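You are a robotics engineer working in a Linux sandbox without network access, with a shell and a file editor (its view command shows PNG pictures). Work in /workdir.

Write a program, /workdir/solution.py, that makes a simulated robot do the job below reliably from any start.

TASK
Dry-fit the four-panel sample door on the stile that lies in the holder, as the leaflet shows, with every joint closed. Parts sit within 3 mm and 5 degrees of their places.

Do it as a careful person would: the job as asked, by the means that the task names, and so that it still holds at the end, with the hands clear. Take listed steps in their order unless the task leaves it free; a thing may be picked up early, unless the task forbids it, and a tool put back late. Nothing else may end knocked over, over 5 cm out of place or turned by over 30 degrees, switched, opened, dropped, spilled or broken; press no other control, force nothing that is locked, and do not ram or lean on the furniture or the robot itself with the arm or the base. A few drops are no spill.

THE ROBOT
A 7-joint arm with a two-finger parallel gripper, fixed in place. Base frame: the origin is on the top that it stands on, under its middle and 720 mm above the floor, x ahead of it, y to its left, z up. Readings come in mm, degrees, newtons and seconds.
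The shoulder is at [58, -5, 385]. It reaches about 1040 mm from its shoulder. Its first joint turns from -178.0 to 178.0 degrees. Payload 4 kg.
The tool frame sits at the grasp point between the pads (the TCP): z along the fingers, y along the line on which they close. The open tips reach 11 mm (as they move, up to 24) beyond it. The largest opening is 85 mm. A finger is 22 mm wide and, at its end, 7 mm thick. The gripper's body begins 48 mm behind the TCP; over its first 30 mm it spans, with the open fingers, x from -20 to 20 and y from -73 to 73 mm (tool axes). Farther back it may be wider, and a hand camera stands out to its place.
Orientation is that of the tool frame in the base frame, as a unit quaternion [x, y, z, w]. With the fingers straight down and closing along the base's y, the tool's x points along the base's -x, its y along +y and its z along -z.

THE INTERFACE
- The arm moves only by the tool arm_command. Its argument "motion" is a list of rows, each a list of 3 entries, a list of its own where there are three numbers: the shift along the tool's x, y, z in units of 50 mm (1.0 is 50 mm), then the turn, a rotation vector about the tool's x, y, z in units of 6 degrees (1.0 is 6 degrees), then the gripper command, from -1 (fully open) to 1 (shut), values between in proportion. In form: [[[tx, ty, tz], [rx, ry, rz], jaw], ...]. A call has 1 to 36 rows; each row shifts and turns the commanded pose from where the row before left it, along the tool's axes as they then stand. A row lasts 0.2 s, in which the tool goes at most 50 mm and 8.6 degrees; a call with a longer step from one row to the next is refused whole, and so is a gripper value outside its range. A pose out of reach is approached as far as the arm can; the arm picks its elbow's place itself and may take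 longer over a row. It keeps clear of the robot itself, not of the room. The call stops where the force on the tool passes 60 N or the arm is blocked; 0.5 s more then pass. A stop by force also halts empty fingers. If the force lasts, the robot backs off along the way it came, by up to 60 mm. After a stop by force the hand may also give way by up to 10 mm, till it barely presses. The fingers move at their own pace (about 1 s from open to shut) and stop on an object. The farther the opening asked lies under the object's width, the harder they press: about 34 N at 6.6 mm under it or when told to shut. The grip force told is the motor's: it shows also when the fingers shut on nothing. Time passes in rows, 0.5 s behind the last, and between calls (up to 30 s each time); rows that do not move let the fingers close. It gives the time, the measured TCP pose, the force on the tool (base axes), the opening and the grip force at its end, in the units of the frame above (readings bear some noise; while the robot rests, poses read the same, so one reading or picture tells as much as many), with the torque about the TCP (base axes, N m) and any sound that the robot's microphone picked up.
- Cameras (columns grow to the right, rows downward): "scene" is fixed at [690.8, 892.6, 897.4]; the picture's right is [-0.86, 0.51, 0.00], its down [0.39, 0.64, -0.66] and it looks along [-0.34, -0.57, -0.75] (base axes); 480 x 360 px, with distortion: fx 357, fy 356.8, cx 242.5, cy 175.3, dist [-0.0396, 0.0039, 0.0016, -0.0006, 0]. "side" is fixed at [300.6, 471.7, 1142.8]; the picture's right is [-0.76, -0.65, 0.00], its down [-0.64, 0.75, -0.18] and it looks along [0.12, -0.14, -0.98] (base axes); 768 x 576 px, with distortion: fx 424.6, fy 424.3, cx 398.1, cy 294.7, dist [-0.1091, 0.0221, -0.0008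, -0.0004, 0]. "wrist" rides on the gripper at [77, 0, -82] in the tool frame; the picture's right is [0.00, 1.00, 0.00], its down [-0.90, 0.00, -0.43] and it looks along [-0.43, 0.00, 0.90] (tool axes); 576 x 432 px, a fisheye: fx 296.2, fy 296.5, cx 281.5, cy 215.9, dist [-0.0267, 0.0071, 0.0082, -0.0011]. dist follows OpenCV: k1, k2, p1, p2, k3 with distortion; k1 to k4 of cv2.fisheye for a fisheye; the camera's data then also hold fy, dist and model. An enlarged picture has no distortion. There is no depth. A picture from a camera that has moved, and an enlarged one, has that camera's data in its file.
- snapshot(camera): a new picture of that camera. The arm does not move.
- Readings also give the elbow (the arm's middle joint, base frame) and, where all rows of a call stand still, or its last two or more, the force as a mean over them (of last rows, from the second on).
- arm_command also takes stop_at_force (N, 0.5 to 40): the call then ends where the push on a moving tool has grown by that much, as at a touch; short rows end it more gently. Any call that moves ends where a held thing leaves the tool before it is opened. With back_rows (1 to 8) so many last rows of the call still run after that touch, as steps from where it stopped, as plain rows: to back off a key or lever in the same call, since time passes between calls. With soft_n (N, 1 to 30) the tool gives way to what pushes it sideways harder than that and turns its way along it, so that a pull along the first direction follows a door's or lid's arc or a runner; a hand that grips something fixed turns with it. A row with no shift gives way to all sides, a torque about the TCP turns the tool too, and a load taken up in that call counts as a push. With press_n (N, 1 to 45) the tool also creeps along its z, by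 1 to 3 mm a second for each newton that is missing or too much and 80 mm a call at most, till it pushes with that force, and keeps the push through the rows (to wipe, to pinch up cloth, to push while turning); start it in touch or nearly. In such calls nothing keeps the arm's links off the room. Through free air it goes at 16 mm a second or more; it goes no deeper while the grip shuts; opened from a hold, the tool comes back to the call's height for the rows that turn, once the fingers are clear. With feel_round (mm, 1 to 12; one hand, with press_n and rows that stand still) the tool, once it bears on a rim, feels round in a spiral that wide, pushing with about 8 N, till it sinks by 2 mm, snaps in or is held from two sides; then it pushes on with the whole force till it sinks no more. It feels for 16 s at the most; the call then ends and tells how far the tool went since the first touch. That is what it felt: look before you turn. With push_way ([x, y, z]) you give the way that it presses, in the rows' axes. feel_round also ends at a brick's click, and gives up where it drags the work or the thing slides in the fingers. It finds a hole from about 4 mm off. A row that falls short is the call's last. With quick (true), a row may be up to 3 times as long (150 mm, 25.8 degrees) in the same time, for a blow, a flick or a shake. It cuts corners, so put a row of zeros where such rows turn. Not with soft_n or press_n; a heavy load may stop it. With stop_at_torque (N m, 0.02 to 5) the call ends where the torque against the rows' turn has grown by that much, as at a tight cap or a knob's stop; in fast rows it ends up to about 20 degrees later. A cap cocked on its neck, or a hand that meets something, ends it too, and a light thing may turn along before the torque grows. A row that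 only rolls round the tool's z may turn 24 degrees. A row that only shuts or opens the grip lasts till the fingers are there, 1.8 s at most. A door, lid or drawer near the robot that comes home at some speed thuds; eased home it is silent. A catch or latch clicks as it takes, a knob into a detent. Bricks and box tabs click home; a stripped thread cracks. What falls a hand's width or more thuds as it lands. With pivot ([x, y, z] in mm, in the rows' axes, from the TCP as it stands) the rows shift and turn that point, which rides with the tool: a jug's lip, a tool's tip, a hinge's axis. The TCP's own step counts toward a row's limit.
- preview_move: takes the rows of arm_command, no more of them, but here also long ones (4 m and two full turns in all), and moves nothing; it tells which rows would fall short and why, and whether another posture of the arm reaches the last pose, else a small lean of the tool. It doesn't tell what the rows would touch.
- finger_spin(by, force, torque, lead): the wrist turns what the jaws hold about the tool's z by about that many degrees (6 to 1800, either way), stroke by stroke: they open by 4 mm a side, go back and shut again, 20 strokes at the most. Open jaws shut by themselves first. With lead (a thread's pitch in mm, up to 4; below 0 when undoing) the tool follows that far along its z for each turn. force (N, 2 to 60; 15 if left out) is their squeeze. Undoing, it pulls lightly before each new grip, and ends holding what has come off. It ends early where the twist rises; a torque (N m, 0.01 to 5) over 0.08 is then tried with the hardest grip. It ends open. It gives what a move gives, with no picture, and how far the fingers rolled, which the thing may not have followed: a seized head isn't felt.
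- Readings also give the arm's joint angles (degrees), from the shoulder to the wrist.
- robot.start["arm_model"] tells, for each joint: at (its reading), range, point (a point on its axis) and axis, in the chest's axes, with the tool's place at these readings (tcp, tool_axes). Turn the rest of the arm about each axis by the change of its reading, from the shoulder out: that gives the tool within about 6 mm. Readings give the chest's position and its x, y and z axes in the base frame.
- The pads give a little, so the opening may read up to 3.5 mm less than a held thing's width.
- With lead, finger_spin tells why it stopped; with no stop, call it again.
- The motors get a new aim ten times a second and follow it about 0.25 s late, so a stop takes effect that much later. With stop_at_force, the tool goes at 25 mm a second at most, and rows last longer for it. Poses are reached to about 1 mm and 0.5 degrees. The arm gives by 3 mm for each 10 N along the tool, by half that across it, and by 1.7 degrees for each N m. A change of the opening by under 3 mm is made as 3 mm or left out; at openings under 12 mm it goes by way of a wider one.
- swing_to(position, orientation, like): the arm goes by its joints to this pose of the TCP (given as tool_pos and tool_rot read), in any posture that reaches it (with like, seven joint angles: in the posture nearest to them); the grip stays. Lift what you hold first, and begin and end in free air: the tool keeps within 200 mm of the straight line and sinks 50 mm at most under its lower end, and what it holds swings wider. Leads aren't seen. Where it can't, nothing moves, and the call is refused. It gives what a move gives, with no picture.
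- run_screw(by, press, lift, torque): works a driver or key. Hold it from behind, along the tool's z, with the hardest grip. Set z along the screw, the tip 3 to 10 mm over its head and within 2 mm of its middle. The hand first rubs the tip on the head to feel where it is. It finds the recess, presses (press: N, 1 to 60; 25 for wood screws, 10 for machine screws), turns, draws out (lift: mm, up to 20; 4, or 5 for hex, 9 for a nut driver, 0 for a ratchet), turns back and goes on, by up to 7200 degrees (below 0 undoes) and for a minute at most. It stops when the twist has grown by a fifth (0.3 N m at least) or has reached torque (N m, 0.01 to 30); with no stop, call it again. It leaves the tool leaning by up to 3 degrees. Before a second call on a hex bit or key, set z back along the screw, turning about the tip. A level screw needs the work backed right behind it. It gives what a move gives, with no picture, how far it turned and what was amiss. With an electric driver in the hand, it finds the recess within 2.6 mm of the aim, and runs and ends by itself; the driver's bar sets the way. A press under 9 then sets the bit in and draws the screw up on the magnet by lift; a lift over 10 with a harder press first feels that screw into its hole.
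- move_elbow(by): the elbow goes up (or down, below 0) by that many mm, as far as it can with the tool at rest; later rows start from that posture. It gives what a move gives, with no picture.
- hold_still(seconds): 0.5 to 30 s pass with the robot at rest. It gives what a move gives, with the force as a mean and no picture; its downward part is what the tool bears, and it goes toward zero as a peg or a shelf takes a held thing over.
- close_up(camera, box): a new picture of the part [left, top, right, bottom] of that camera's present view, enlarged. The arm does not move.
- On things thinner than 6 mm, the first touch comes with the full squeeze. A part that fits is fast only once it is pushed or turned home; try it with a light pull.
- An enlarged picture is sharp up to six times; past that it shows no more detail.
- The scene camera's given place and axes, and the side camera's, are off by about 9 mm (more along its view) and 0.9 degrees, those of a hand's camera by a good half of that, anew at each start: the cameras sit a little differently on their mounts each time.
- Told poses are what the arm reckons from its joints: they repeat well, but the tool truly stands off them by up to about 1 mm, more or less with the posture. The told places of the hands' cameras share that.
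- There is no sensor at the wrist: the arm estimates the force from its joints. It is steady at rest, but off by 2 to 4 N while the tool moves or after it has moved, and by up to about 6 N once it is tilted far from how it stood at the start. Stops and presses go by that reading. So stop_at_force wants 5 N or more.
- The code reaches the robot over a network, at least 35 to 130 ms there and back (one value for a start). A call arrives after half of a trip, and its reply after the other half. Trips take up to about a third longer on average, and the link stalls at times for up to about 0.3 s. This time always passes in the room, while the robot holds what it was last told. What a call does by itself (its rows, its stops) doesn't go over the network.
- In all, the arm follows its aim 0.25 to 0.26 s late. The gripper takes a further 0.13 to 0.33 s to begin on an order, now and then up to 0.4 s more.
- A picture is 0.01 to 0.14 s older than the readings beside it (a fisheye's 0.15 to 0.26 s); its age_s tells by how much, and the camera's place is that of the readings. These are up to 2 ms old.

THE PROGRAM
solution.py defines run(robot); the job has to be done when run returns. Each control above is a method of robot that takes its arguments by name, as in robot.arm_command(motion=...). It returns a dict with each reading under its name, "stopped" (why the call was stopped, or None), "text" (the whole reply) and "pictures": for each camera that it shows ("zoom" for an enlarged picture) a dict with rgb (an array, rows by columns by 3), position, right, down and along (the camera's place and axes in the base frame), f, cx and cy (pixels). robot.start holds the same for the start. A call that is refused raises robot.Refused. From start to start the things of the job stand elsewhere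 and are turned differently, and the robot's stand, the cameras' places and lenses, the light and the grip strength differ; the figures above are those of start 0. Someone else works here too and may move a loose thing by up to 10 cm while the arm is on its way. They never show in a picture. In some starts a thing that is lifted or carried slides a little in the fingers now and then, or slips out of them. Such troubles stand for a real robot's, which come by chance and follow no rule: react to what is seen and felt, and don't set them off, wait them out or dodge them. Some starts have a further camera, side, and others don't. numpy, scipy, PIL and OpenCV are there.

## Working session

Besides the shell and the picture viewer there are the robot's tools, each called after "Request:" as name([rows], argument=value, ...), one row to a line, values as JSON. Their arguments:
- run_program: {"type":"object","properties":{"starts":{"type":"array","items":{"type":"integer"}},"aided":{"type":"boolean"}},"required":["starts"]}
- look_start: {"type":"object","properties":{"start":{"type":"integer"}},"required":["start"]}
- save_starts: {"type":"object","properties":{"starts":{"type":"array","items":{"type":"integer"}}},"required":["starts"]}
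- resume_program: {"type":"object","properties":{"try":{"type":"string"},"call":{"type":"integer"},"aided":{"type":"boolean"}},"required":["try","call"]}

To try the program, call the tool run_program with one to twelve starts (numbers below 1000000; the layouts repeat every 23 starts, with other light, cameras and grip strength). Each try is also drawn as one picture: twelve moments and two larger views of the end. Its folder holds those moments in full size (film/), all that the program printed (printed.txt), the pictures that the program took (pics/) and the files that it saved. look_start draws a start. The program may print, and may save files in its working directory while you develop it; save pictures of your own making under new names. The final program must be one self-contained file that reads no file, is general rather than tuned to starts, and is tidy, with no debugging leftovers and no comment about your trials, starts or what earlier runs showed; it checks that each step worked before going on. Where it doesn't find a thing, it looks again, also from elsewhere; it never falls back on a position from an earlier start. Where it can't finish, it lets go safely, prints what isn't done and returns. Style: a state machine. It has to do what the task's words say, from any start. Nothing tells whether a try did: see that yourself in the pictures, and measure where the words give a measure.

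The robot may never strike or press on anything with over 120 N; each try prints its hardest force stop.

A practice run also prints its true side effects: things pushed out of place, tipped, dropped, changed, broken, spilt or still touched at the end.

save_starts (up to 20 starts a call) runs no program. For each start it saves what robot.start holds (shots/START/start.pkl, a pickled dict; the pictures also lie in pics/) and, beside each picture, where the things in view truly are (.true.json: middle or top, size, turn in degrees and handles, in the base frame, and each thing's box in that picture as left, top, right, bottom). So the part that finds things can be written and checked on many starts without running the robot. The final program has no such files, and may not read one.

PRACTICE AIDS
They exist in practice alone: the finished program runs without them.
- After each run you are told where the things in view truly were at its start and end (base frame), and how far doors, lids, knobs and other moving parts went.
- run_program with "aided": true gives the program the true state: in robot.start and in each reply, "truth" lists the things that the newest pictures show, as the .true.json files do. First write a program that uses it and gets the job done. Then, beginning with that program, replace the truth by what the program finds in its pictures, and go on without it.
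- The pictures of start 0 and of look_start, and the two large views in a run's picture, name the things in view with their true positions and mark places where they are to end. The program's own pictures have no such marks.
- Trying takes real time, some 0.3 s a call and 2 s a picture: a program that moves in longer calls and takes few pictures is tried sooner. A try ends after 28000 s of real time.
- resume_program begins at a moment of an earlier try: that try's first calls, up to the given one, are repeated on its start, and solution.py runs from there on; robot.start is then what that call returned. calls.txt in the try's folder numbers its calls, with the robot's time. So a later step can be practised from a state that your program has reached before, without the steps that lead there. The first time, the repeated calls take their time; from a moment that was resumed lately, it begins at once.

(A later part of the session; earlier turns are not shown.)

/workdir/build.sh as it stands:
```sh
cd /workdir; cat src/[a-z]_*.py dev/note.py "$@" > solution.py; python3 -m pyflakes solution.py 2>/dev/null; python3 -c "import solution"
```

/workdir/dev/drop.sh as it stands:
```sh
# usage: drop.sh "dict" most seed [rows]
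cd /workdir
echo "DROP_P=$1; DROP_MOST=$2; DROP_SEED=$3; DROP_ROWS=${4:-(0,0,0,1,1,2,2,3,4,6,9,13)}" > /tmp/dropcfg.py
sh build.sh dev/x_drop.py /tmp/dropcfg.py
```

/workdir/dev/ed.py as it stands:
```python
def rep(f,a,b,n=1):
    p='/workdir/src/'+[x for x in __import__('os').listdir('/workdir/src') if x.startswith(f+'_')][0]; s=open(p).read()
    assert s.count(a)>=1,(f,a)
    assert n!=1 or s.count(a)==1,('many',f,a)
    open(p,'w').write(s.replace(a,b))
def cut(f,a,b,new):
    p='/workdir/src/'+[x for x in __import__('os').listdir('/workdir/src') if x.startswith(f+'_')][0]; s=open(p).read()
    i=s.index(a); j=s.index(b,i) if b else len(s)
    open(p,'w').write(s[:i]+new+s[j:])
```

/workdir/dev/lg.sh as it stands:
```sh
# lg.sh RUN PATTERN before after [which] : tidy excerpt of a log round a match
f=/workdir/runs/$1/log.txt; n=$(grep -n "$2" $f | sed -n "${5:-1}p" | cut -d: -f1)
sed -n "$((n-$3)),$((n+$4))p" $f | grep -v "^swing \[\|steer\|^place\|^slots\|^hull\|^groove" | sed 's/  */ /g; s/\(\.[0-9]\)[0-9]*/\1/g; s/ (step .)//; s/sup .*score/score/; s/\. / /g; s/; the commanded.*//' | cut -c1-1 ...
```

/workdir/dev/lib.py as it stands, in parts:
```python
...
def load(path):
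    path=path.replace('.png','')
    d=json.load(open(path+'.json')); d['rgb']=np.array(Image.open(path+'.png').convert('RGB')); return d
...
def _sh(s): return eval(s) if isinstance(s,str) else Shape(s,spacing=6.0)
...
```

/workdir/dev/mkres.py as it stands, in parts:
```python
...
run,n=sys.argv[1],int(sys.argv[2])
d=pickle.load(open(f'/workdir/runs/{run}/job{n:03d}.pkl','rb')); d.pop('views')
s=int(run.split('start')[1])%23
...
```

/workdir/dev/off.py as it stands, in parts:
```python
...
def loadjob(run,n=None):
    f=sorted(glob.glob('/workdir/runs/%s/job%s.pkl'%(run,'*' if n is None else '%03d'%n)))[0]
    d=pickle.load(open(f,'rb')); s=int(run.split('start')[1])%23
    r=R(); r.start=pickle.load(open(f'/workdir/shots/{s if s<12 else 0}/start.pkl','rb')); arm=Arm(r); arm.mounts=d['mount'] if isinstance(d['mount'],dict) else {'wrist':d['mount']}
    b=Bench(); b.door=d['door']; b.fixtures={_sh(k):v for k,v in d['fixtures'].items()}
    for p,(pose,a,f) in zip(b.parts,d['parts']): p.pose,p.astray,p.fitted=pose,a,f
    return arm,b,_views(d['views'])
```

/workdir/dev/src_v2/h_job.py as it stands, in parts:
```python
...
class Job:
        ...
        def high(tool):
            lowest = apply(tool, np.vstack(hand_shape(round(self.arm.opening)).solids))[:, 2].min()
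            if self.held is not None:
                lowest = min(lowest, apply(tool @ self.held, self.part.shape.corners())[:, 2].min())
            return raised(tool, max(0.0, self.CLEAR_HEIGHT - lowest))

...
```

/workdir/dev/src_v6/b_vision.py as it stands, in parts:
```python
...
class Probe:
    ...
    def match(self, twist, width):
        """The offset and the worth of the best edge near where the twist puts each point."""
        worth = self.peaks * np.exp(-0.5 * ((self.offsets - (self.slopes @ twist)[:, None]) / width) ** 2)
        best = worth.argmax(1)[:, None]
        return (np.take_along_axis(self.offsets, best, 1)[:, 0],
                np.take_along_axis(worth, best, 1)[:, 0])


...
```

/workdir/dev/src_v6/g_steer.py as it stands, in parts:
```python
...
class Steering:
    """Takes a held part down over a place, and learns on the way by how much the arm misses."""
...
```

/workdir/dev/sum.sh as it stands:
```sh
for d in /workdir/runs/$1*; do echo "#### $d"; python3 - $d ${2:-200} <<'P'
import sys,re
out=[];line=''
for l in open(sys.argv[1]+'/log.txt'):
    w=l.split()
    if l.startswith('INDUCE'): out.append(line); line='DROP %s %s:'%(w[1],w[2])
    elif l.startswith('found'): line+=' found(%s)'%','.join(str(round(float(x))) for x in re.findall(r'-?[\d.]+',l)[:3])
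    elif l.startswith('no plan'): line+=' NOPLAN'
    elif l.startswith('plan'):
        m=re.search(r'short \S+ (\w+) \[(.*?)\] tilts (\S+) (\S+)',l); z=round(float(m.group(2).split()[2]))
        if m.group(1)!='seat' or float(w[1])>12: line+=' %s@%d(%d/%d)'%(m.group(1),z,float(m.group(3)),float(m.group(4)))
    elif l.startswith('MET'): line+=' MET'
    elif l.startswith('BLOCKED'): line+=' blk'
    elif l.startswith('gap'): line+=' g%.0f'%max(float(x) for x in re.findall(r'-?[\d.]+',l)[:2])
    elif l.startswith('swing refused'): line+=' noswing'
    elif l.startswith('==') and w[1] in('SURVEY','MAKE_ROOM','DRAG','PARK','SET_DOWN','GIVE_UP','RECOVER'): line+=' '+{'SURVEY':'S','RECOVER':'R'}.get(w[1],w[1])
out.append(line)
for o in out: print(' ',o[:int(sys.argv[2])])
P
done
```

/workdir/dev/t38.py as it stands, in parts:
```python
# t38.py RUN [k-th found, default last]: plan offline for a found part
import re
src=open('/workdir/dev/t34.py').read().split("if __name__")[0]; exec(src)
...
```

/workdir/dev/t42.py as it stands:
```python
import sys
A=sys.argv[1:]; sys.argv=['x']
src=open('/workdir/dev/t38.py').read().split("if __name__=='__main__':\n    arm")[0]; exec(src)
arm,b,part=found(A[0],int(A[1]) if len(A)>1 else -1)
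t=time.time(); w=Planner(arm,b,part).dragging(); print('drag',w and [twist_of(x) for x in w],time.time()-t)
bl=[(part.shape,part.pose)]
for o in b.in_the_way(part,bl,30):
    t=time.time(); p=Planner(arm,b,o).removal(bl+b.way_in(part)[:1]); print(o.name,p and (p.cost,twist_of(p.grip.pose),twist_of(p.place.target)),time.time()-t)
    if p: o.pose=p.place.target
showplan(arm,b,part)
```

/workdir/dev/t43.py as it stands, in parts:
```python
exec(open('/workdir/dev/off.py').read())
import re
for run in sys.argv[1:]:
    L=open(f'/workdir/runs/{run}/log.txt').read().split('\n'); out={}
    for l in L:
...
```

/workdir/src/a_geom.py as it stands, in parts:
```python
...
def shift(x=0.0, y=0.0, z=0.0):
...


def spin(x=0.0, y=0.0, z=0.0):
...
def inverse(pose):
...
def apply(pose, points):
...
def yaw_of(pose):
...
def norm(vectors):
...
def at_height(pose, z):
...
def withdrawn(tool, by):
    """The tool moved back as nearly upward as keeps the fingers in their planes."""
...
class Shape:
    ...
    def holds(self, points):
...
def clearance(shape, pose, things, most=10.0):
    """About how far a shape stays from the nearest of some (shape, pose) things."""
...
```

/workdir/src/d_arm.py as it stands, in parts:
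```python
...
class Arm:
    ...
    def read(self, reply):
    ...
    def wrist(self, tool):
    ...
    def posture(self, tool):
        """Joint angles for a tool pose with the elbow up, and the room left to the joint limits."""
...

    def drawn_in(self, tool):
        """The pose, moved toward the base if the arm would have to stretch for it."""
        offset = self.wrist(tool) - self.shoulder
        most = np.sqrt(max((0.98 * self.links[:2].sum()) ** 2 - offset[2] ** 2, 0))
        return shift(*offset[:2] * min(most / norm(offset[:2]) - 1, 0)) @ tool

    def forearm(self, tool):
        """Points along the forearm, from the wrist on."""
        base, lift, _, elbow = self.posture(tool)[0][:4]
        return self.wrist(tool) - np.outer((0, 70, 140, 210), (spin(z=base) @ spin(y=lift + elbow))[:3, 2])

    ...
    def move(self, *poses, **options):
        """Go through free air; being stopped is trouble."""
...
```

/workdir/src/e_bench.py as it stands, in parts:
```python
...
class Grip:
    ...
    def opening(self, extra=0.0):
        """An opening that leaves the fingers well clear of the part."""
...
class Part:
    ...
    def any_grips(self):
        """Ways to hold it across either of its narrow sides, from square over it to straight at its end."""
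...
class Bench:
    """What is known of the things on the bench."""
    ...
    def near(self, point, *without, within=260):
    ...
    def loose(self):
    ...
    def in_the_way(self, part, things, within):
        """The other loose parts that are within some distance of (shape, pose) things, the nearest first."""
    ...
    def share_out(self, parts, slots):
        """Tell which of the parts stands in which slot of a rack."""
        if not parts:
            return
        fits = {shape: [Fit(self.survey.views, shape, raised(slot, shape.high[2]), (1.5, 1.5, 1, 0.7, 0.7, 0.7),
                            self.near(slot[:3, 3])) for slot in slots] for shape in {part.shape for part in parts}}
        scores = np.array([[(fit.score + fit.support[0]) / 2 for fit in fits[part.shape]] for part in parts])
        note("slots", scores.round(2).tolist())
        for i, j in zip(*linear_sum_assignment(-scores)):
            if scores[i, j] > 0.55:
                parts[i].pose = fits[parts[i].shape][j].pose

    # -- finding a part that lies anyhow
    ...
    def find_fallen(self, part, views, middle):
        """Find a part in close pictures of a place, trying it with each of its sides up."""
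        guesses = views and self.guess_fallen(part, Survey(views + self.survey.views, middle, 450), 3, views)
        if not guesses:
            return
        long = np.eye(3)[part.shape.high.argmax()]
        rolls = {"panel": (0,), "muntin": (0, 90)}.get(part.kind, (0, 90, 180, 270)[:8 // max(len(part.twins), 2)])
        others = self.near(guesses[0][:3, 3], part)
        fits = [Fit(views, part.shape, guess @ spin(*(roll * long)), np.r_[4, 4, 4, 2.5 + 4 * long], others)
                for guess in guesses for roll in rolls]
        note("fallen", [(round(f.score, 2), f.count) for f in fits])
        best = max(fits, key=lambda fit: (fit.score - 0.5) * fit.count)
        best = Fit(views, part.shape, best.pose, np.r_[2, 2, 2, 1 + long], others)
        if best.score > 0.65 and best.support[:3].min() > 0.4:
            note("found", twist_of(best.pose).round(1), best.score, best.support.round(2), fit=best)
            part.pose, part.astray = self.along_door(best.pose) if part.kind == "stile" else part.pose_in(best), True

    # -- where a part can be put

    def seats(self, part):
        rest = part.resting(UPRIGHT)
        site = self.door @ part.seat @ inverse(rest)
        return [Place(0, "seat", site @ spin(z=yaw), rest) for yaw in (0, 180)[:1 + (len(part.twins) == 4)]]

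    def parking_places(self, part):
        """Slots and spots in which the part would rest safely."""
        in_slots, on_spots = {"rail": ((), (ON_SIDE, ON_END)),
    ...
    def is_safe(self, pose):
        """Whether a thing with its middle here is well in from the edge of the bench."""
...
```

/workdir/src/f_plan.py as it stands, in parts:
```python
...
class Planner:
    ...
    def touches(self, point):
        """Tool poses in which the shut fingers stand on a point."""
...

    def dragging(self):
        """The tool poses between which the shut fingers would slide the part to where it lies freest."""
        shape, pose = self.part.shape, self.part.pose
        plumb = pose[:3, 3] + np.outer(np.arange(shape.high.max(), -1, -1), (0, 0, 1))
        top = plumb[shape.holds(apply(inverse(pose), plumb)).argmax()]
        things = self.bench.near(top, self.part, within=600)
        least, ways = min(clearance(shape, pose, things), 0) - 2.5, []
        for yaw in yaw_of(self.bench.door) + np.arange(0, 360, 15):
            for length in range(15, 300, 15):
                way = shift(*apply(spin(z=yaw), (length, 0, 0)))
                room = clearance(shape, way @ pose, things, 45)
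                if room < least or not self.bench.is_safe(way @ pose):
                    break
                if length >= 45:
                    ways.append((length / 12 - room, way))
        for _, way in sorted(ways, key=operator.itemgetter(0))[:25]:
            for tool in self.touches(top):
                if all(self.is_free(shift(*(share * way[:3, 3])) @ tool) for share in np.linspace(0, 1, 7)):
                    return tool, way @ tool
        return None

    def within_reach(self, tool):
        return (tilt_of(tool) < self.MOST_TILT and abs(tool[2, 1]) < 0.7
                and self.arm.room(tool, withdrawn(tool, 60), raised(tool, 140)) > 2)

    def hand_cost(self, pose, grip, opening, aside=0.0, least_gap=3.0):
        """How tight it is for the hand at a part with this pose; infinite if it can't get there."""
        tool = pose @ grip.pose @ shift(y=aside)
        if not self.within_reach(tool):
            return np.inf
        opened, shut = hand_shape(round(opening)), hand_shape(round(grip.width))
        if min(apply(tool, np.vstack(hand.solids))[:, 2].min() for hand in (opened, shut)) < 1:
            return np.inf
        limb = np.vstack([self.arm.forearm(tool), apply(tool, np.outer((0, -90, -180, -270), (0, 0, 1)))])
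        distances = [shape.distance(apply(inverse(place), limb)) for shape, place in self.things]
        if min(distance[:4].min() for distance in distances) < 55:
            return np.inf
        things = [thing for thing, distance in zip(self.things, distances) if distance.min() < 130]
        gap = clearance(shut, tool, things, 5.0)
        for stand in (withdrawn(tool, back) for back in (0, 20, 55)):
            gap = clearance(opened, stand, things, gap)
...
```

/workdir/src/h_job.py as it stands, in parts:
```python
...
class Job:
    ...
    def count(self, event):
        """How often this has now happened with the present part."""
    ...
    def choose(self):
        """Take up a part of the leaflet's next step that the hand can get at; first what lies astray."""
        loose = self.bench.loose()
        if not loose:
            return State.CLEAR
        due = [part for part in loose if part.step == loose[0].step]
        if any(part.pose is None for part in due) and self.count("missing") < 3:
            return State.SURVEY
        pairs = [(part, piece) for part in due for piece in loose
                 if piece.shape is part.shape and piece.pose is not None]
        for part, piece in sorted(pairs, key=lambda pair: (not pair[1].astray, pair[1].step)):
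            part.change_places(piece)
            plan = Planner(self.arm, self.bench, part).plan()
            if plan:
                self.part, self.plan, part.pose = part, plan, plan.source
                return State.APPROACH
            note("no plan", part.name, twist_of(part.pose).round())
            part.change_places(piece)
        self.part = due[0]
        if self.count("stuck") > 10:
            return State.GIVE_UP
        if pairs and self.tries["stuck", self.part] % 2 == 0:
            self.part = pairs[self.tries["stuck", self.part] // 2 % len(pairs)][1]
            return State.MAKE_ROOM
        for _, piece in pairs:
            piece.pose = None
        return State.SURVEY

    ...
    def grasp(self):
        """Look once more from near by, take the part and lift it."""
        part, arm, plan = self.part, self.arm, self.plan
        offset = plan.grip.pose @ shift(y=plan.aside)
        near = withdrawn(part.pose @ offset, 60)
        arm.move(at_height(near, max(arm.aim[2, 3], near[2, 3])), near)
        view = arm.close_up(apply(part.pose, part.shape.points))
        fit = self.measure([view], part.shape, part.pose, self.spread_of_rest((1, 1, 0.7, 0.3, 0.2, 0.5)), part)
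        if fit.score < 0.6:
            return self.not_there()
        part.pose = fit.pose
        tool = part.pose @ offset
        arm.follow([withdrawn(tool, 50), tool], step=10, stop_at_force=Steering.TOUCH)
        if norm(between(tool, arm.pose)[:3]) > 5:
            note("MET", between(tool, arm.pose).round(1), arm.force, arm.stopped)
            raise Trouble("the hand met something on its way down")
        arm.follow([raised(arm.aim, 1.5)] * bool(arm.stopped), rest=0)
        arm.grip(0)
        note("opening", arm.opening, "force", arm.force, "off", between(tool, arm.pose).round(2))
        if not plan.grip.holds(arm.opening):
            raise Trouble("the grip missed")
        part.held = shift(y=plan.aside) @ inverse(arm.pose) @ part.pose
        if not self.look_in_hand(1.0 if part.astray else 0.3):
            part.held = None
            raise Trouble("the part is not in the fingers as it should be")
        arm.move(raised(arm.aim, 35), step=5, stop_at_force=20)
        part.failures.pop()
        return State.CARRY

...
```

View /tmp/b.png

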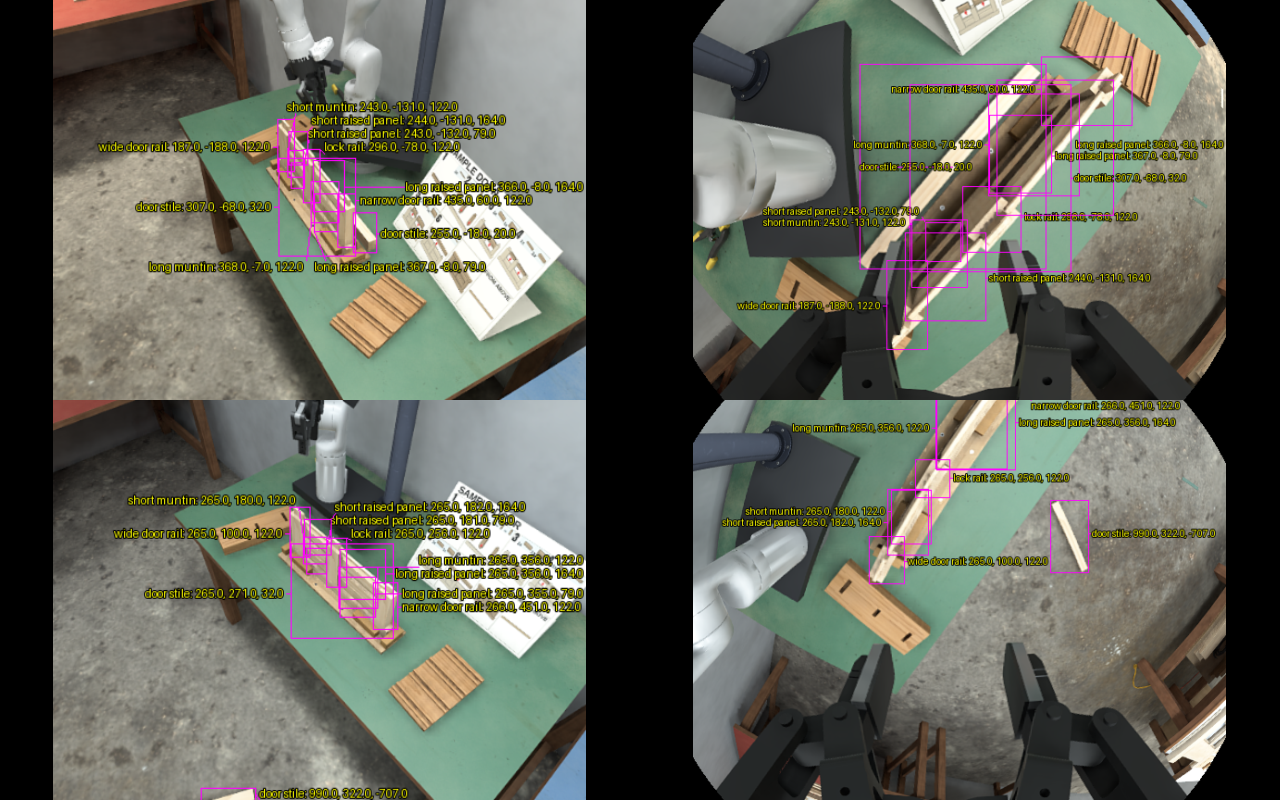

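View /tmp/a.png

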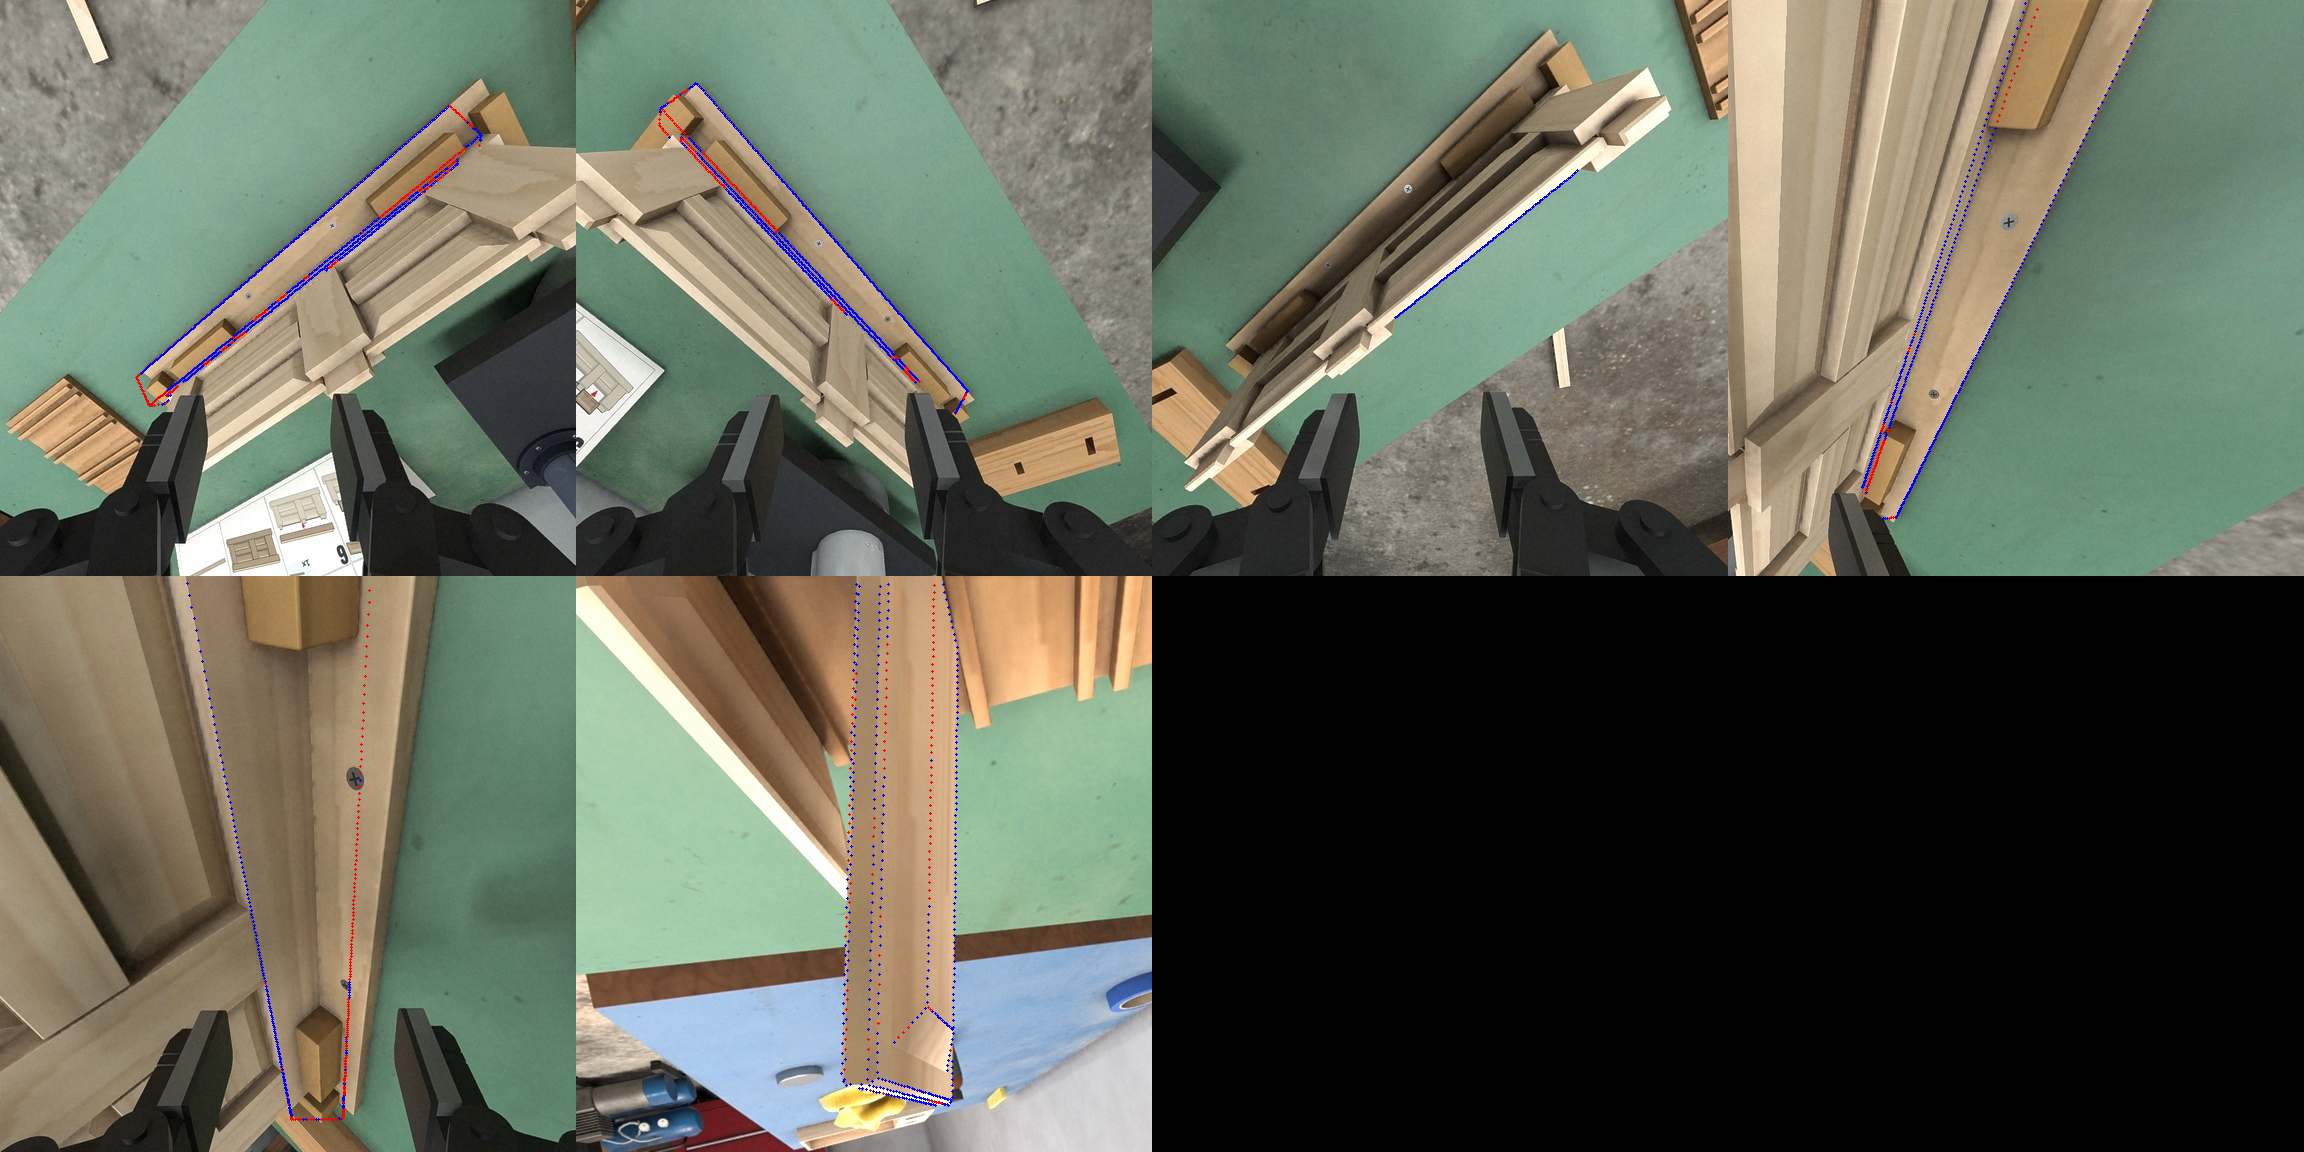

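```bash
cd /workdir; cat > /tmp/e1.py <<'E'
exec(open('/workdir/dev/ed.py').read())
cut('f','    def dragging(self):','    def within_reach(self, tool):','''    def dragging(self):
        """The tool poses between which the shut fingers would slide the part to where it can be taken."""
        slides = sorted((slide for share in (0, 0.4, -0.4, 0.75, -0.75) for slide in self.slides(share)),
                        key=operator.itemgetter(0))
        promising = (slide for slide in slides[:250] if self.can_take(slide[1]))
        for _, _, start, end in itertools.chain(promising, slides[:40]):
            for tool in self.touches(start):
                way = [shift(*step) @ tool for step in np.linspace(0, end - start, 7)]
                if all(map(self.is_free, way)):
                    return way[0], way[-1]
        return None

    def slides(self, share):
        """(cost, final pose, start, end) for a finger that drags the part by a point along its top."""
        shape, half = self.part.shape, self.part.shape.high.max()
        along = half * self.part.pose[:3, shape.high.argmax()]
        plumb = self.part.pose[:3, 3] + share * along + np.outer(np.arange(half, -1, -1), (0, 0, 1))
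        start = plumb[shape.holds(apply(inverse(self.part.pose), plumb)).argmax()]
        if not any(map(self.is_free, self.touches(start))):
            return
        things = self.bench.near(start, self.part, within=600)
        least = min(clearance(shape, self.part.pose, things), 0) - 2.5
        for yaw in yaw_of(self.bench.door) + np.arange(0, 360, 15):
            step = apply(spin(z=yaw), (20, 0, 0))
            pose, tip = self.part.pose, start
            for length in range(20, 300, 20):
                ahead = np.sign(share) * np.hypot(share, 1) * half * pose[:3, shape.high.argmax()]
                turn = np.degrees(np.cross(ahead, step)[2] / max(ahead @ ahead, 1))
                pose, tip = shift(*(tip + step)) @ spin(z=turn) @ shift(*-tip) @ pose, tip + step
                room = clearance(shape, pose, things, 45)
                if room < least or not self.bench.is_safe(pose):
                    break
                if length >= 40:
                    yield length / 12 - room + 12 * abs(share), pose, start, tip

    def can_take(self, pose):
        """Whether the hand would get round the part with ease, if it lay so."""
        return any(self.hand_cost(pose @ twin @ grip.pose @ inverse(grip.pose), grip, grip.opening(8)) < np.inf
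                   for grip in self.any_grips[:24] for twin in self.part.twins)

'''.replace(' @ grip.pose @ inverse(grip.pose)',''))
cut('d','    def drawn_in(self, tool):','    def forearm(self, tool):','''    def eased(self, tool):
        """The pose, drawn toward the base or turned where the arm would have to stretch or overbend its wrist."""
        for _ in range(15):
            offset = self.wrist(tool) - self.shoulder
            most = np.sqrt(max((0.98 * self.links[:2].sum()) ** 2 - offset[2] ** 2, 0))
            tool = shift(*offset[:2] * min(most / norm(offset[:2]) - 1, 0)) @ tool
            if abs(self.posture(tool)[0][5]) < self.limits[5, 1] - 2:
                break
            axis = np.cross(tool[:3, 2], np.subtract(*self.forearm(tool)[:2])) @ tool[:3, :3]
            tool = tool @ spin(*(2 * axis / norm(axis)))
        return tool

''')
rep('h','drawn_in','eased',0)
rep('h','''        near = withdrawn(part.pose @ offset, 60)
        arm.move(at_height(near, max(arm.aim[2, 3], near[2, 3])), near)
''','''        far, near = (withdrawn(part.pose @ offset, by) for by in (75, 60))
        arm.move(arm.eased(at_height(far, max(arm.aim[2, 3], far[2, 3]))))
        arm.move(far, near, step=10, stop_at_force=1.5 * Steering.TOUCH)
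''')
rep('e','''        if best.score > 0.65 and best.support[:3].min() > 0.4:''','''        if best.score > 0.65 and best.support[:3].min() > 0.4 and self.could_rest(part, best.pose):''')
rep('e','''    # -- where a part can be put
''','''    def could_rest(self, part, pose):
        """Whether a part in this pose would be borne by something, and not be sunk into the bench or the door."""
        lowest = apply(pose, part.shape.points)[:, 2].min()
        door = self.things(*self.loose(), *self.fixtures)
        borne = min(lowest, clearance(part.shape, pose, self.things(part))) < 9
        return borne and min(lowest, clearance(part.shape, pose, door)) > -5

    # -- where a part can be put
''')
rep('h','''        if self.count("stuck") > 10:''','''        if self.count("stuck") > (10 if pairs else 3):''')
E
python3 /tmp/e1.py; sh build.sh; cat > dev/t44.py <<'E'
# plausibility of all the finds of some runs
exec(open('/workdir/dev/off.py').read())
for run in sys.argv[1:]:
    out=[]
    for l in open(f'/workdir/runs/{run}/log.txt'):
        if l.startswith('hunt'): name=l[5:l.index(')')+1]; n=int(l.split('#')[1])
        if l.startswith('found'):
            d=pickle.load(open(f'/workdir/runs/{run}/job{n:03d}.pkl','rb')); b=Bench(); b.door=d['door']; b.fixtures={_sh(k):v for k,v in d['fixtures'].items()}
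            for p,(pose,a,f) in zip(b.parts,d['parts']): p.pose,p.astray,p.fitted=pose,a,f
            part=[p for p in b.parts if p.name==name][0]; pose=pickle.load(open(f'/workdir/runs/{run}/fit{int(l.split("#")[1]):03d}.pkl','rb'))['pose']
            out.append('ok' if b.could_rest(part,pose) else 'NO%s%s'%(name[:9],pose[:3,3].round().astype(int).tolist()))
    print(run,' '.join(out))
E
python3 dev/t44.py $(cd runs; ls -d 029* 031* 032*) | sed 's/, /,/g'; python3 - <<'E'
import re
L=[l for l in open('/workdir/runs/032_start25/log.txt') if l.startswith('found')]
print([i for i,l in enumerate(L) if re.match(r'found \[ *25[45]',l)])
E
```

```text
029_start25 ok ok ok ok ok ok ok ok ok
029_start27 ok ok ok
029_start29 ok ok ok ok ok ok ok ok ok ok ok ok ok ok
029_start30 ok ok ok ok ok ok ok ok ok ok ok ok
031_start29 ok ok ok ok ok ok ok
031_start30 ok ok ok
031_start31 ok ok ok ok ok ok ok
031_start32 ok ok ok ok
032_start25 ok ok ok ok ok ok ok ok ok ok ok ok ok ok ok ok ok ok ok ok ok ok NOtop stile[324,-97,30] ok ok ok
032_start28 ok
032_start30 ok ok ok ok ok ok ok
032_start33 ok ok ok ok ok ok ok ok ok ok ok ok ok ok NOtop stile[300,291,31] ok ok NOtop stile[297,256,29] ok NOtop stile[69,930,54] ok NOtop stile[384,912,58] NOtop stile[236,245,23] NOtop stile[294,261,48]
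[15, 17, 18, 19, 21, 24, 25]
```

```bash
cd /workdir; for r in runs/029* runs/031* runs/032*; do echo -n "$r: "; grep "^found" $r/log.txt | python3 -c "
import sys,re
for l in sys.stdin:
    v=[float(x) for x in re.findall(r'-?[\d.]+(?:e-?\d+)?',l)]; print('%d/%d'%(100*v[6],100*min(v[7:10])),end=' ')
print()"; done; (python3 dev/t42.py 032_start25 15 | tail -3) & (python3 dev/t42.py 029_start30 | tail -3); wait; sh dev/lg.sh 032_start25 "^found \[ *52[34]\.[0-9]* *14[67]" 0 24 | grep -v "^\[\|^still\|^survey"
```

```text
runs/029_start25: 91/91 92/91 81/80 96/82 89/88 86/83 86/84 99/100 99/89 
runs/029_start27: 88/85 93/93 88/65 
runs/029_start29: 79/69 89/71 85/69 84/76 87/85 81/78 81/80 84/72 81/80 84/80 83/72 88/80 78/74 78/69 
runs/029_start30: 98/97 93/92 79/79 98/94 99/96 80/78 79/77 81/78 85/80 68/61 73/61 83/76 
runs/031_start29: 83/61 89/71 84/80 81/80 80/78 87/77 96/85 
runs/031_start30: 85/83 89/71 77/74 
runs/031_start31: 88/68 87/87 80/65 72/67 85/76 94/95 84/71 
runs/031_start32: 96/86 91/83 85/84 98/92 
runs/032_start25: 85/77 89/83 87/87 85/83 87/84 96/90 97/93 65/41 67/54 66/43 85/78 87/86 88/86 80/75 99/97 95/96 80/80 82/82 77/77 80/81 80/80 99/97 82/41 80/80 87/89 99/96 
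runs/032_start28: 87/87 
runs/032_start30: 85/84 81/71 86/81 98/99 99/98 94/84 93/95 
runs/032_start33: 97/96 95/70 90/88 89/85 75/61 82/80 87/84 93/93 83/83 88/85 79/71 86/82 85/79 81/42 66/49 72/42 72/43 75/48 68/53 94/47 67/56 68/55 73/42 75/44 
drag [array([314.6 ,  41.16,  65.19,  68.8 , 166.33,   0.  ]), array([364.52, 127.81,  65.19,  68.8 , 166.33,   0.  ])] 0.4043757915496826
none 1.4013266563415527
drag [array([466.28,  -3.39,  51.24, 166.3 , -68.88,  -0.  ]), array([494.57,  24.9 ,  51.24, 166.3 , -68.88,  -0.  ])] 0.9647462368011475
top stile (step 6) (np.float64(24.17137732572487), array([ 35.75,   0.  ,   8.35, 173.87,   0.  , -46.59]), array([376.27, 252.67,  20.  ,   0.  ,   0.  ,  45.  ])) 1.6078085899353027
none 1.4223084449768066
found [523.8 147 82.5 41.8 85.8 -50.3] 0.6 [0.8 0.7 0.4 0.6 0.5 0.8] #210
== CHOOSE short panel 1684.5 [20.3, 5.9, -2.8, 104.9, 3.4, 70.1, 77.7]
== APPROACH long panel 1684.5 [20.3, 5.9, -2.8, 104.9, 3.4, 70.1, 77.7]
plan 14.9 [-12 0 24 174 -0 47.] 1 16.0 open 32.0 aside 0 short 0 seat [ 367 -7 164 0 0 -135.] tilts 58.8 29.9
 fit [ 0.5 0.7 0.2 -0.2 0.0 -0.2] score 0.0 #211
== SURVEY long panel 1699.1 [50.4, 42.8, -0.1, 88.7, 52.6, 84.9, 51.7]
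== HUNT long panel 1731.8 [9.6, 26.8, -13.3, 73.9, 7.2, 68.4, -5.3]
hunt long panel [534 145 33 2 12 -33.] #213
fallen [(0.6, 2684), (0.6, 2030), (0.6, 2684)]
found [519.9 240.9 46.4 -90.2 152.9 -5.3] 0.6 [0.5 0.6 0.8 0.7 0.7 0.6] #214
```

```bash
cd /workdir; cat > /tmp/e1.py <<'E'
exec(open('/workdir/dev/ed.py').read())
rep('e','best.support[:3].min() > 0.4 and','best.support[:3].min() > 0.57 and')
E
python3 /tmp/e1.py; grep "^== [MS]\|^plan\|^no plan\|^found\|^still\|^INDUCE\|^gap\|^hunt\|^slots" runs/032_start25/log.txt | sed 's/  */ /g; s/\(\.[0-9]\)[0-9]*/\1/g; s/ (step .)//; s/\. / /g; s/^\(== [A-Z_]*\).*/\1/; s/^plan \([0-9.]*\) .*short [0-9.]*/plan \1/' | awk '/MAKE_ROOM/{f=1} f' | head -48 | cut -c1-110
```

```text
== MAKE_ROOM
plan 22.3 spot [ 243 -371 20 -0 -0 -135.] tilts 30.0 29.9
plan 10.0 seat [ 244 -131 122 0 0 -135.] tilts 14.7 14.9
gap [0.2 0.1] 
no plan long panel [519 240 47 -87 147 -19.]
no plan short panel [520 238 48 0 0 61.]
== SURVEY
still there top stile 0.9 2266
slots [[0.6, 0.6, 0.4, 0.5]]
hunt long panel [537 145 33 4 12 -32.] #204
hunt long panel [915 177 13 84 33 24.] #205
hunt long panel [848 95 54 -9 -22 102.] #206
== SURVEY
still there top stile 0.8 806
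slots [[0.3, 0.5, 0.4, 0.5]]
hunt long panel [ 522 152 80 -100 52 86.] #208
hunt long panel [ 381 68 112 -51 -21 -133.] #209
found [523.8 147 82.5 41.8 85.8 -50.3] 0.6 [0.8 0.7 0.4 0.6 0.5 0.8] #210
plan 14.9 seat [ 367 -7 164 0 0 -135.] tilts 58.8 29.9
== SURVEY
still there top stile 0.9 2353
slots [[0.6, 0.7, 0.4, 0.4]]
hunt long panel [534 145 33 2 12 -33.] #213
found [519.9 240.9 46.4 -90.2 152.9 -5.3] 0.6 [0.5 0.6 0.8 0.7 0.7 0.6] #214
plan 1.5 seat [367 -7 164 0 -0 45.] tilts 12.3 11.9
== SURVEY
still there top stile 0.8 819
slots [[0.3, 0.5, 0.3, 0.6]]
hunt long panel [ 520 152 81 -102 54 85.] #218
hunt long panel [ 371 61 125 -45 -20 -132.] #219
found [523.4 149.2 81.4 41.3 84.8 -51 ] 0.6 [0.9 0.7 0.4 0.6 0.4 0.8] #220
plan 15.8 seat [ 367 -7 164 0 0 -135.] tilts 60.3 29.9
== SURVEY
still there top stile 1.0 1474
slots [[0.6, 0.4, 0.3, 0.5]]
hunt long panel [523 256 65 -5 51 64.] #223
found [518.1 238.9 46.1 -12.6 -7.3 60.9] 0.8 [0.7 0.8 0.8 0.8 0.8 0.8] #224
plan 1.5 seat [367 -7 164 0 -0 45.] tilts 18.3 11.9
INDUCE long panel 9
== SURVEY
still there top stile 0.9 2048
slots [[0.5, 0.5, 0.7, 0.6]]
hunt long panel [ 455 218 13 -44 71 -103.] #229
found [452.6 215.3 10.4 70.1 42.1 51.9] 0.8 [0.8 0.8 0.8 0.8 0.8 0.8] #230
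plan 74.9 spot [ -69 -443 8 89 -12 -12.] tilts 11.6 8.5e-07
== SURVEY
still there long panel 0.9 1314
still there top stile 0.8 2329
```

```bash
cd /workdir; python3 - <<'E'
import glob,numpy as np
from scipy.optimize import linear_sum_assignment
lo=[]
for f in sorted(glob.glob('runs/02[4-9]*/log.txt')+glob.glob('runs/03[1-2]*/log.txt')):
    S=[np.array(eval(l[6:])) for l in open(f) if l.startswith('slots')]
    first=[s[linear_sum_assignment(-s)].min() for s in S[:2]]
    rest=sorted(x for s in S[2:] for x in s[linear_sum_assignment(-s)] if 0.55<x<0.76)
    lo.append(min(first))
    if rest: print(f[5:16],[float(x) for x in rest])
print(np.sort(lo))
E
```

```text
027_start24 [0.69]
027_start27 [0.75]
028_start24 [0.64, 0.68, 0.75]
028_start25 [0.75]
028_start27 [0.57, 0.61, 0.68]
028_start29 [0.64]
029_start25 [0.66]
031_start31 [0.7, 0.71]
031_start32 [0.75, 0.75, 0.75]
032_start25 [0.57, 0.58, 0.58, 0.6, 0.61, 0.62, 0.63, 0.67, 0.68, 0.7, 0.7, 0.72, 0.75]
032_start30 [0.62]
032_start33 [0.62, 0.73]
[0.77 0.78 0.79 0.8  0.8  0.81 0.81 0.81 0.81 0.82 0.82 0.82 0.82 0.82
 0.83 0.83 0.83 0.83 0.84 0.84 0.84 0.85 0.85 0.85 0.86 0.86 0.86 0.86
 0.87 0.87 0.9 ]
```

```bash
cd /workdir; cat > /tmp/e1.py <<'E'
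exec(open('/workdir/dev/ed.py').read())
rep('e','''            if scores[i, j] > 0.55:
                parts[i].pose = fits[parts[i].shape][j].pose
''','''            shape, pose = parts[i].shape, fits[parts[i].shape][j].pose
            if scores[i, j] > 0.68 and not self.in_the_way(parts[i], [(shape, pose)], -3):
                parts[i].pose = pose
''')
E
python3 /tmp/e1.py; sed -n '/^def clearance/,/^class Relief/p' src/a_geom.py | head -14; sh dev/drop.sh "dict(rail=0.25,panel=0.35,muntin=0.3,stile=0.7)" 1 7
```

```text
def clearance(shape, pose, things, most=10.0):
    """About how far a shape stays from the nearest of some (shape, pose) things."""
    for other, place in things:
        relative = inverse(place) @ pose
        for solid, points in ((other, apply(relative, shape.points)),
                              (shape, apply(inverse(relative), other.points[::2]))):
            most = solid.distance(solid.nearby(points, most)).min(initial=most)
        if most < 0:
            break
    return most


class Relief:
```

Request:
run_program(starts=[23,26,27,34], aided=true)

```text
start 23: the program ran to its end; ended at 2113 s after 1370 calls; force stops 0; side effects: none; picture: runs/033_start23/film.png
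truly, at the start (base frame, mm): door stile middle [368.0, 292.0, 20.0], turned 93.0 degrees; wide door rail middle [223.0, -103.0, 104.0], turned 92.0 degrees; lock rail middle [423.0, -96.0, 104.0], turned 92.0 degrees; narrow door rail middle [323.0, -99.0, 104.0], turned 92.0 degrees; short raised panel middle [395.0, 632.0, 47.0], turned 101.0 degrees; short raised panel middle [277.0, 609.0, 47.0], turned 101.0 degrees; short muntin middle [433.0, 411.0, 15.0], turned 85.0 degrees; long raised panel middle [336.0, 621.0, 47.0], turned 101.0 degrees; long raised panel middle [218.0, 597.0, 47.0], turned 101.0 degrees; long muntin middle [428.0, 190.0, 15.0], turned 95.0 degrees; door stile middle [265.0, 270.0, 32.0], turned 90.0 degrees; rail block middle [323.0, -99.0, 17.0], turned 92.0 degrees
truly, at the end (base frame, mm): door stile middle [265.0, 272.0, 236.0], turned 90.0 degrees; wide door rail middle [266.0, 101.0, 122.0], turned 90.0 degrees; lock rail middle [265.0, 256.0, 122.0], turned 90.0 degrees; narrow door rail middle [266.0, 451.0, 122.0], turned 90.0 degrees; short raised panel middle [265.0, 181.0, 79.0], turned -90.0 degrees; short raised panel middle [266.0, 181.0, 164.0], turned -90.0 degrees; short muntin middle [266.0, 182.0, 122.0], turned 90.0 degrees; long raised panel middle [265.0, 357.0, 164.0], turned -90.0 degrees; long raised panel middle [266.0, 356.0, 79.0], turned 90.0 degrees; long muntin middle [266.0, 356.0, 122.0], turned 90.0 degrees; door stile middle [265.0, 271.0, 32.0], turned 90.0 degrees; leaflet middle [45.0, 552.0, 133.0], turned 97.0 degrees
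CARRY: the arm stopped short: INDUCED DROP at row 0
CARRY: the arm stopped short: INDUCED DROP at row 0
CARRY: the arm stopped short: INDUCED DROP at row 1
Not done, still to fit: top stile (step 6).

start 26: the program ran to its end; ended at 2276 s after 968 calls; force stops 0; side effects: pd stile2 on the floor; picture: runs/033_start26/film.png
truly, at the start (base frame, mm): door stile middle [349.0, 273.0, 20.0], turned 91.0 degrees; wide door rail middle [186.0, -90.0, 104.0], turned 84.0 degrees; lock rail middle [385.0, -110.0, 104.0], turned 84.0 degrees; narrow door rail middle [285.0, -100.0, 104.0], turned 84.0 degrees; short raised panel middle [372.0, 652.0, 47.0], turned 104.0 degrees; short raised panel middle [255.0, 623.0, 47.0], turned 104.0 degrees; short muntin middle [413.0, 388.0, 15.0], turned 92.0 degrees; long raised panel middle [313.0, 638.0, 47.0], turned 104.0 degrees; long raised panel middle [197.0, 608.0, 47.0], turned 104.0 degrees; long muntin middle [422.0, 146.0, 15.0], turned 89.0 degrees; door stile middle [265.0, 270.0, 32.0], turned 90.0 degrees; panel stand middle [284.0, 630.0, 10.0], turned 104.0 degrees
truly, at the end (base frame, mm): door stile middle [674.0, 264.0, -707.0], turned 46.0 degrees; wide door rail middle [265.0, 100.0, 122.0], turned 90.0 degrees; lock rail middle [265.0, 255.0, 122.0], turned 90.0 degrees; narrow door rail middle [265.0, 450.0, 122.0], turned 90.0 degrees; short raised panel middle [265.0, 181.0, 164.0], turned -90.0 degrees; short raised panel middle [265.0, 180.0, 79.0], turned -90.0 degrees; short muntin middle [265.0, 181.0, 122.0], turned 90.0 degrees; long raised panel middle [265.0, 356.0, 79.0], turned -90.0 degrees; long raised panel middle [265.0, 356.0, 164.0], turned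 -90.0 degrees; long muntin middle [265.0, 356.0, 122.0], turned 90.0 degrees; door stile middle [265.0, 270.0, 32.0], turned 90.0 degrees; panel stand middle [283.0, 630.0, 10.0], turned 104.0 degrees
CARRY: the arm stopped short: INDUCED DROP at row 2
CARRY: the arm stopped short: INDUCED DROP at row 1
CARRY: the arm stopped short: INDUCED DROP at row 4
CARRY: the arm stopped short: INDUCED DROP at row 0
CARRY: the arm stopped short: INDUCED DROP at row 2
Not done, still to fit: top stile (step 6).

start 27: the program ran to its end; ended at 1187 s after 615 calls; force stops 0; side effects: none; picture: runs/033_start27/film.png
truly, at the start (base frame, mm): door stile middle [367.0, 257.0, 20.0], turned 88.0 degrees; wide door rail middle [178.0, -50.0, 104.0], turned 68.0 degrees; lock rail middle [364.0, -125.0, 104.0], turned 68.0 degrees; narrow door rail middle [271.0, -88.0, 104.0], turned 68.0 degrees; short raised panel middle [355.0, 624.0, 47.0], turned 82.0 degrees; short raised panel middle [237.0, 641.0, 47.0], turned 82.0 degrees; short muntin middle [448.0, 425.0, 15.0], turned 88.0 degrees; long raised panel middle [296.0, 633.0, 47.0], turned 82.0 degrees; long raised panel middle [177.0, 650.0, 47.0], turned 82.0 degrees; long muntin middle [438.0, 151.0, 15.0], turned 87.0 degrees; door stile middle [265.0, 270.0, 32.0], turned 90.0 degrees; rail block middle [271.0, -88.0, 17.0], turned 68.0 degrees
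truly, at the end (base frame, mm): door stile middle [266.0, 271.0, 212.0], turned 90.0 degrees; wide door rail middle [265.0, 101.0, 122.0], turned 90.0 degrees; lock rail middle [265.0, 256.0, 122.0], turned 90.0 degrees; narrow door rail middle [266.0, 451.0, 122.0], turned 90.0 degrees; short raised panel middle [266.0, 181.0, 79.0], turned -90.0 degrees; short raised panel middle [266.0, 181.0, 164.0], turned -90.0 degrees; short muntin middle [265.0, 181.0, 122.0], turned 90.0 degrees; long raised panel middle [266.0, 355.0, 164.0], turned 90.0 degrees; long raised panel middle [265.0, 355.0, 79.0], turned -90.0 degrees; long muntin middle [265.0, 356.0, 122.0], turned 90.0 degrees; door stile middle [265.0, 270.0, 32.0], turned 90.0 degrees
CARRY: the arm stopped short: stopped in row 6: the held thing left the tool; the commanded pose is now the measured one
CARRY: the arm stopped short: INDUCED DROP at row 4
The door is fitted, with every joint closed.

start 34: the program ran to its end; ended at 1372 s after 691 calls; force stops 0; side effects: none; picture: runs/033_start34/film.png
truly, at the start (base frame, mm): door stile middle [372.0, 302.0, 20.0], turned 91.0 degrees; wide door rail middle [167.0, -107.0, 104.0], turned 103.0 degrees; lock rail middle [362.0, -60.0, 104.0], turned 103.0 degrees; narrow door rail middle [265.0, -83.0, 104.0], turned 103.0 degrees; short raised panel middle [410.0, 648.0, 47.0], turned 92.0 degrees; short raised panel middle [290.0, 644.0, 47.0], turned 92.0 degrees; short muntin middle [421.0, 382.0, 15.0], turned 91.0 degrees; long raised panel middle [350.0, 646.0, 47.0], turned 92.0 degrees; long raised panel middle [230.0, 642.0, 47.0], turned 92.0 degrees; long muntin middle [438.0, 186.0, 15.0], turned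 87.0 degrees; door stile middle [265.0, 270.0, 32.0], turned 90.0 degrees; panel stand middle [320.0, 645.0, 10.0], turned 92.0 degrees
truly, at the end (base frame, mm): door stile middle [265.0, 271.0, 212.0], turned 90.0 degrees; wide door rail middle [266.0, 101.0, 122.0], turned 90.0 degrees; lock rail middle [265.0, 256.0, 122.0], turned -90.0 degrees; narrow door rail middle [265.0, 451.0, 122.0], turned 90.0 degrees; short raised panel middle [265.0, 181.0, 79.0], turned -90.0 degrees; short raised panel middle [265.0, 181.0, 164.0], turned -90.0 degrees; short muntin middle [265.0, 182.0, 122.0], turned 90.0 degrees; long raised panel middle [265.0, 356.0, 164.0], turned -90.0 degrees; long raised panel middle [265.0, 355.0, 79.0], turned -90.0 degrees; long muntin middle [265.0, 357.0, 122.0], turned 90.0 degrees; door stile middle [265.0, 271.0, 32.0], turned 90.0 degrees
CARRY: the arm stopped short: INDUCED DROP at row 4
CARRY: the arm stopped short: INDUCED DROP at row 9
CARRY: the arm stopped short: INDUCED DROP at row 0
The door is fitted, with every joint closed.
```

```bash
cd /workdir; sh dev/sum.sh 033 300
```

```text
#### /workdir/runs/033_start23
   S g0 g0 g0 seat@79(15/14)
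  DROP short panel: R S found(392,642,47) seat@79(15/14) blk blk g0 seat@79(20/19) blk blk blk blk g1 g0 g0
  DROP short panel: R S found(277,609,47) g1 g0
  DROP top stile: R S found(454,296,13) spot@212(44/45) seat@212(59/29) blk blk blk blk blk blk blk blk blk blk blk PARK blk blk blk blk blk blk blk blk blk blk blk PARK blk blk blk blk blk GIVE_UP
#### /workdir/runs/033_start26
   S
  DROP narrow rail: R S found(212,-1,12) spot@13(15/14) seat@122(44/45) g-1 g-1 g-1 seat@79(15/15)
  DROP short panel: R S found(409,660,16) NOPLAN seat@79(30/30) g1 NOPLAN seat@79(15/15) g2
  DROP short muntin: R S found(387,327,14) seat@121(9/10) g0 g-0 NOPLAN
  DROP long panel: R S found(194,616,46) NOPLAN g0 NOPLAN S found(410,660,15) NOPLAN MAKE_ROOM DRAG S found(375,782,7) NOPLAN S found(346,274,20) found(375,781,8) slot@68(45/44) seat@164(60/30) g0
  DROP top stile: R S S S S S S GIVE_UP
#### /workdir/runs/033_start27
   S R S found(266,-50,108) g-0 blk g-0 g-1 seat@79(15/14) g-0 seat@79(30/29) g0 g0 g-0 g1 g1
  DROP top stile: R S found(346,260,20) g2 g2
#### /workdir/runs/033_start34
   S g1
  DROP lock rail: R S found(424,30,13) seat@122(44/45) g1 g-0 seat@79(14/15) g-0 seat@79(20/20) g0
  DROP short muntin: R S found(320,287,24) spot@13(16/0) slot@67(44/44) spot@15(44/45) g-0 g0
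  DROP short panel: R S found(350,646,46) found(290,639,45) g0 g1 g2 g3
```

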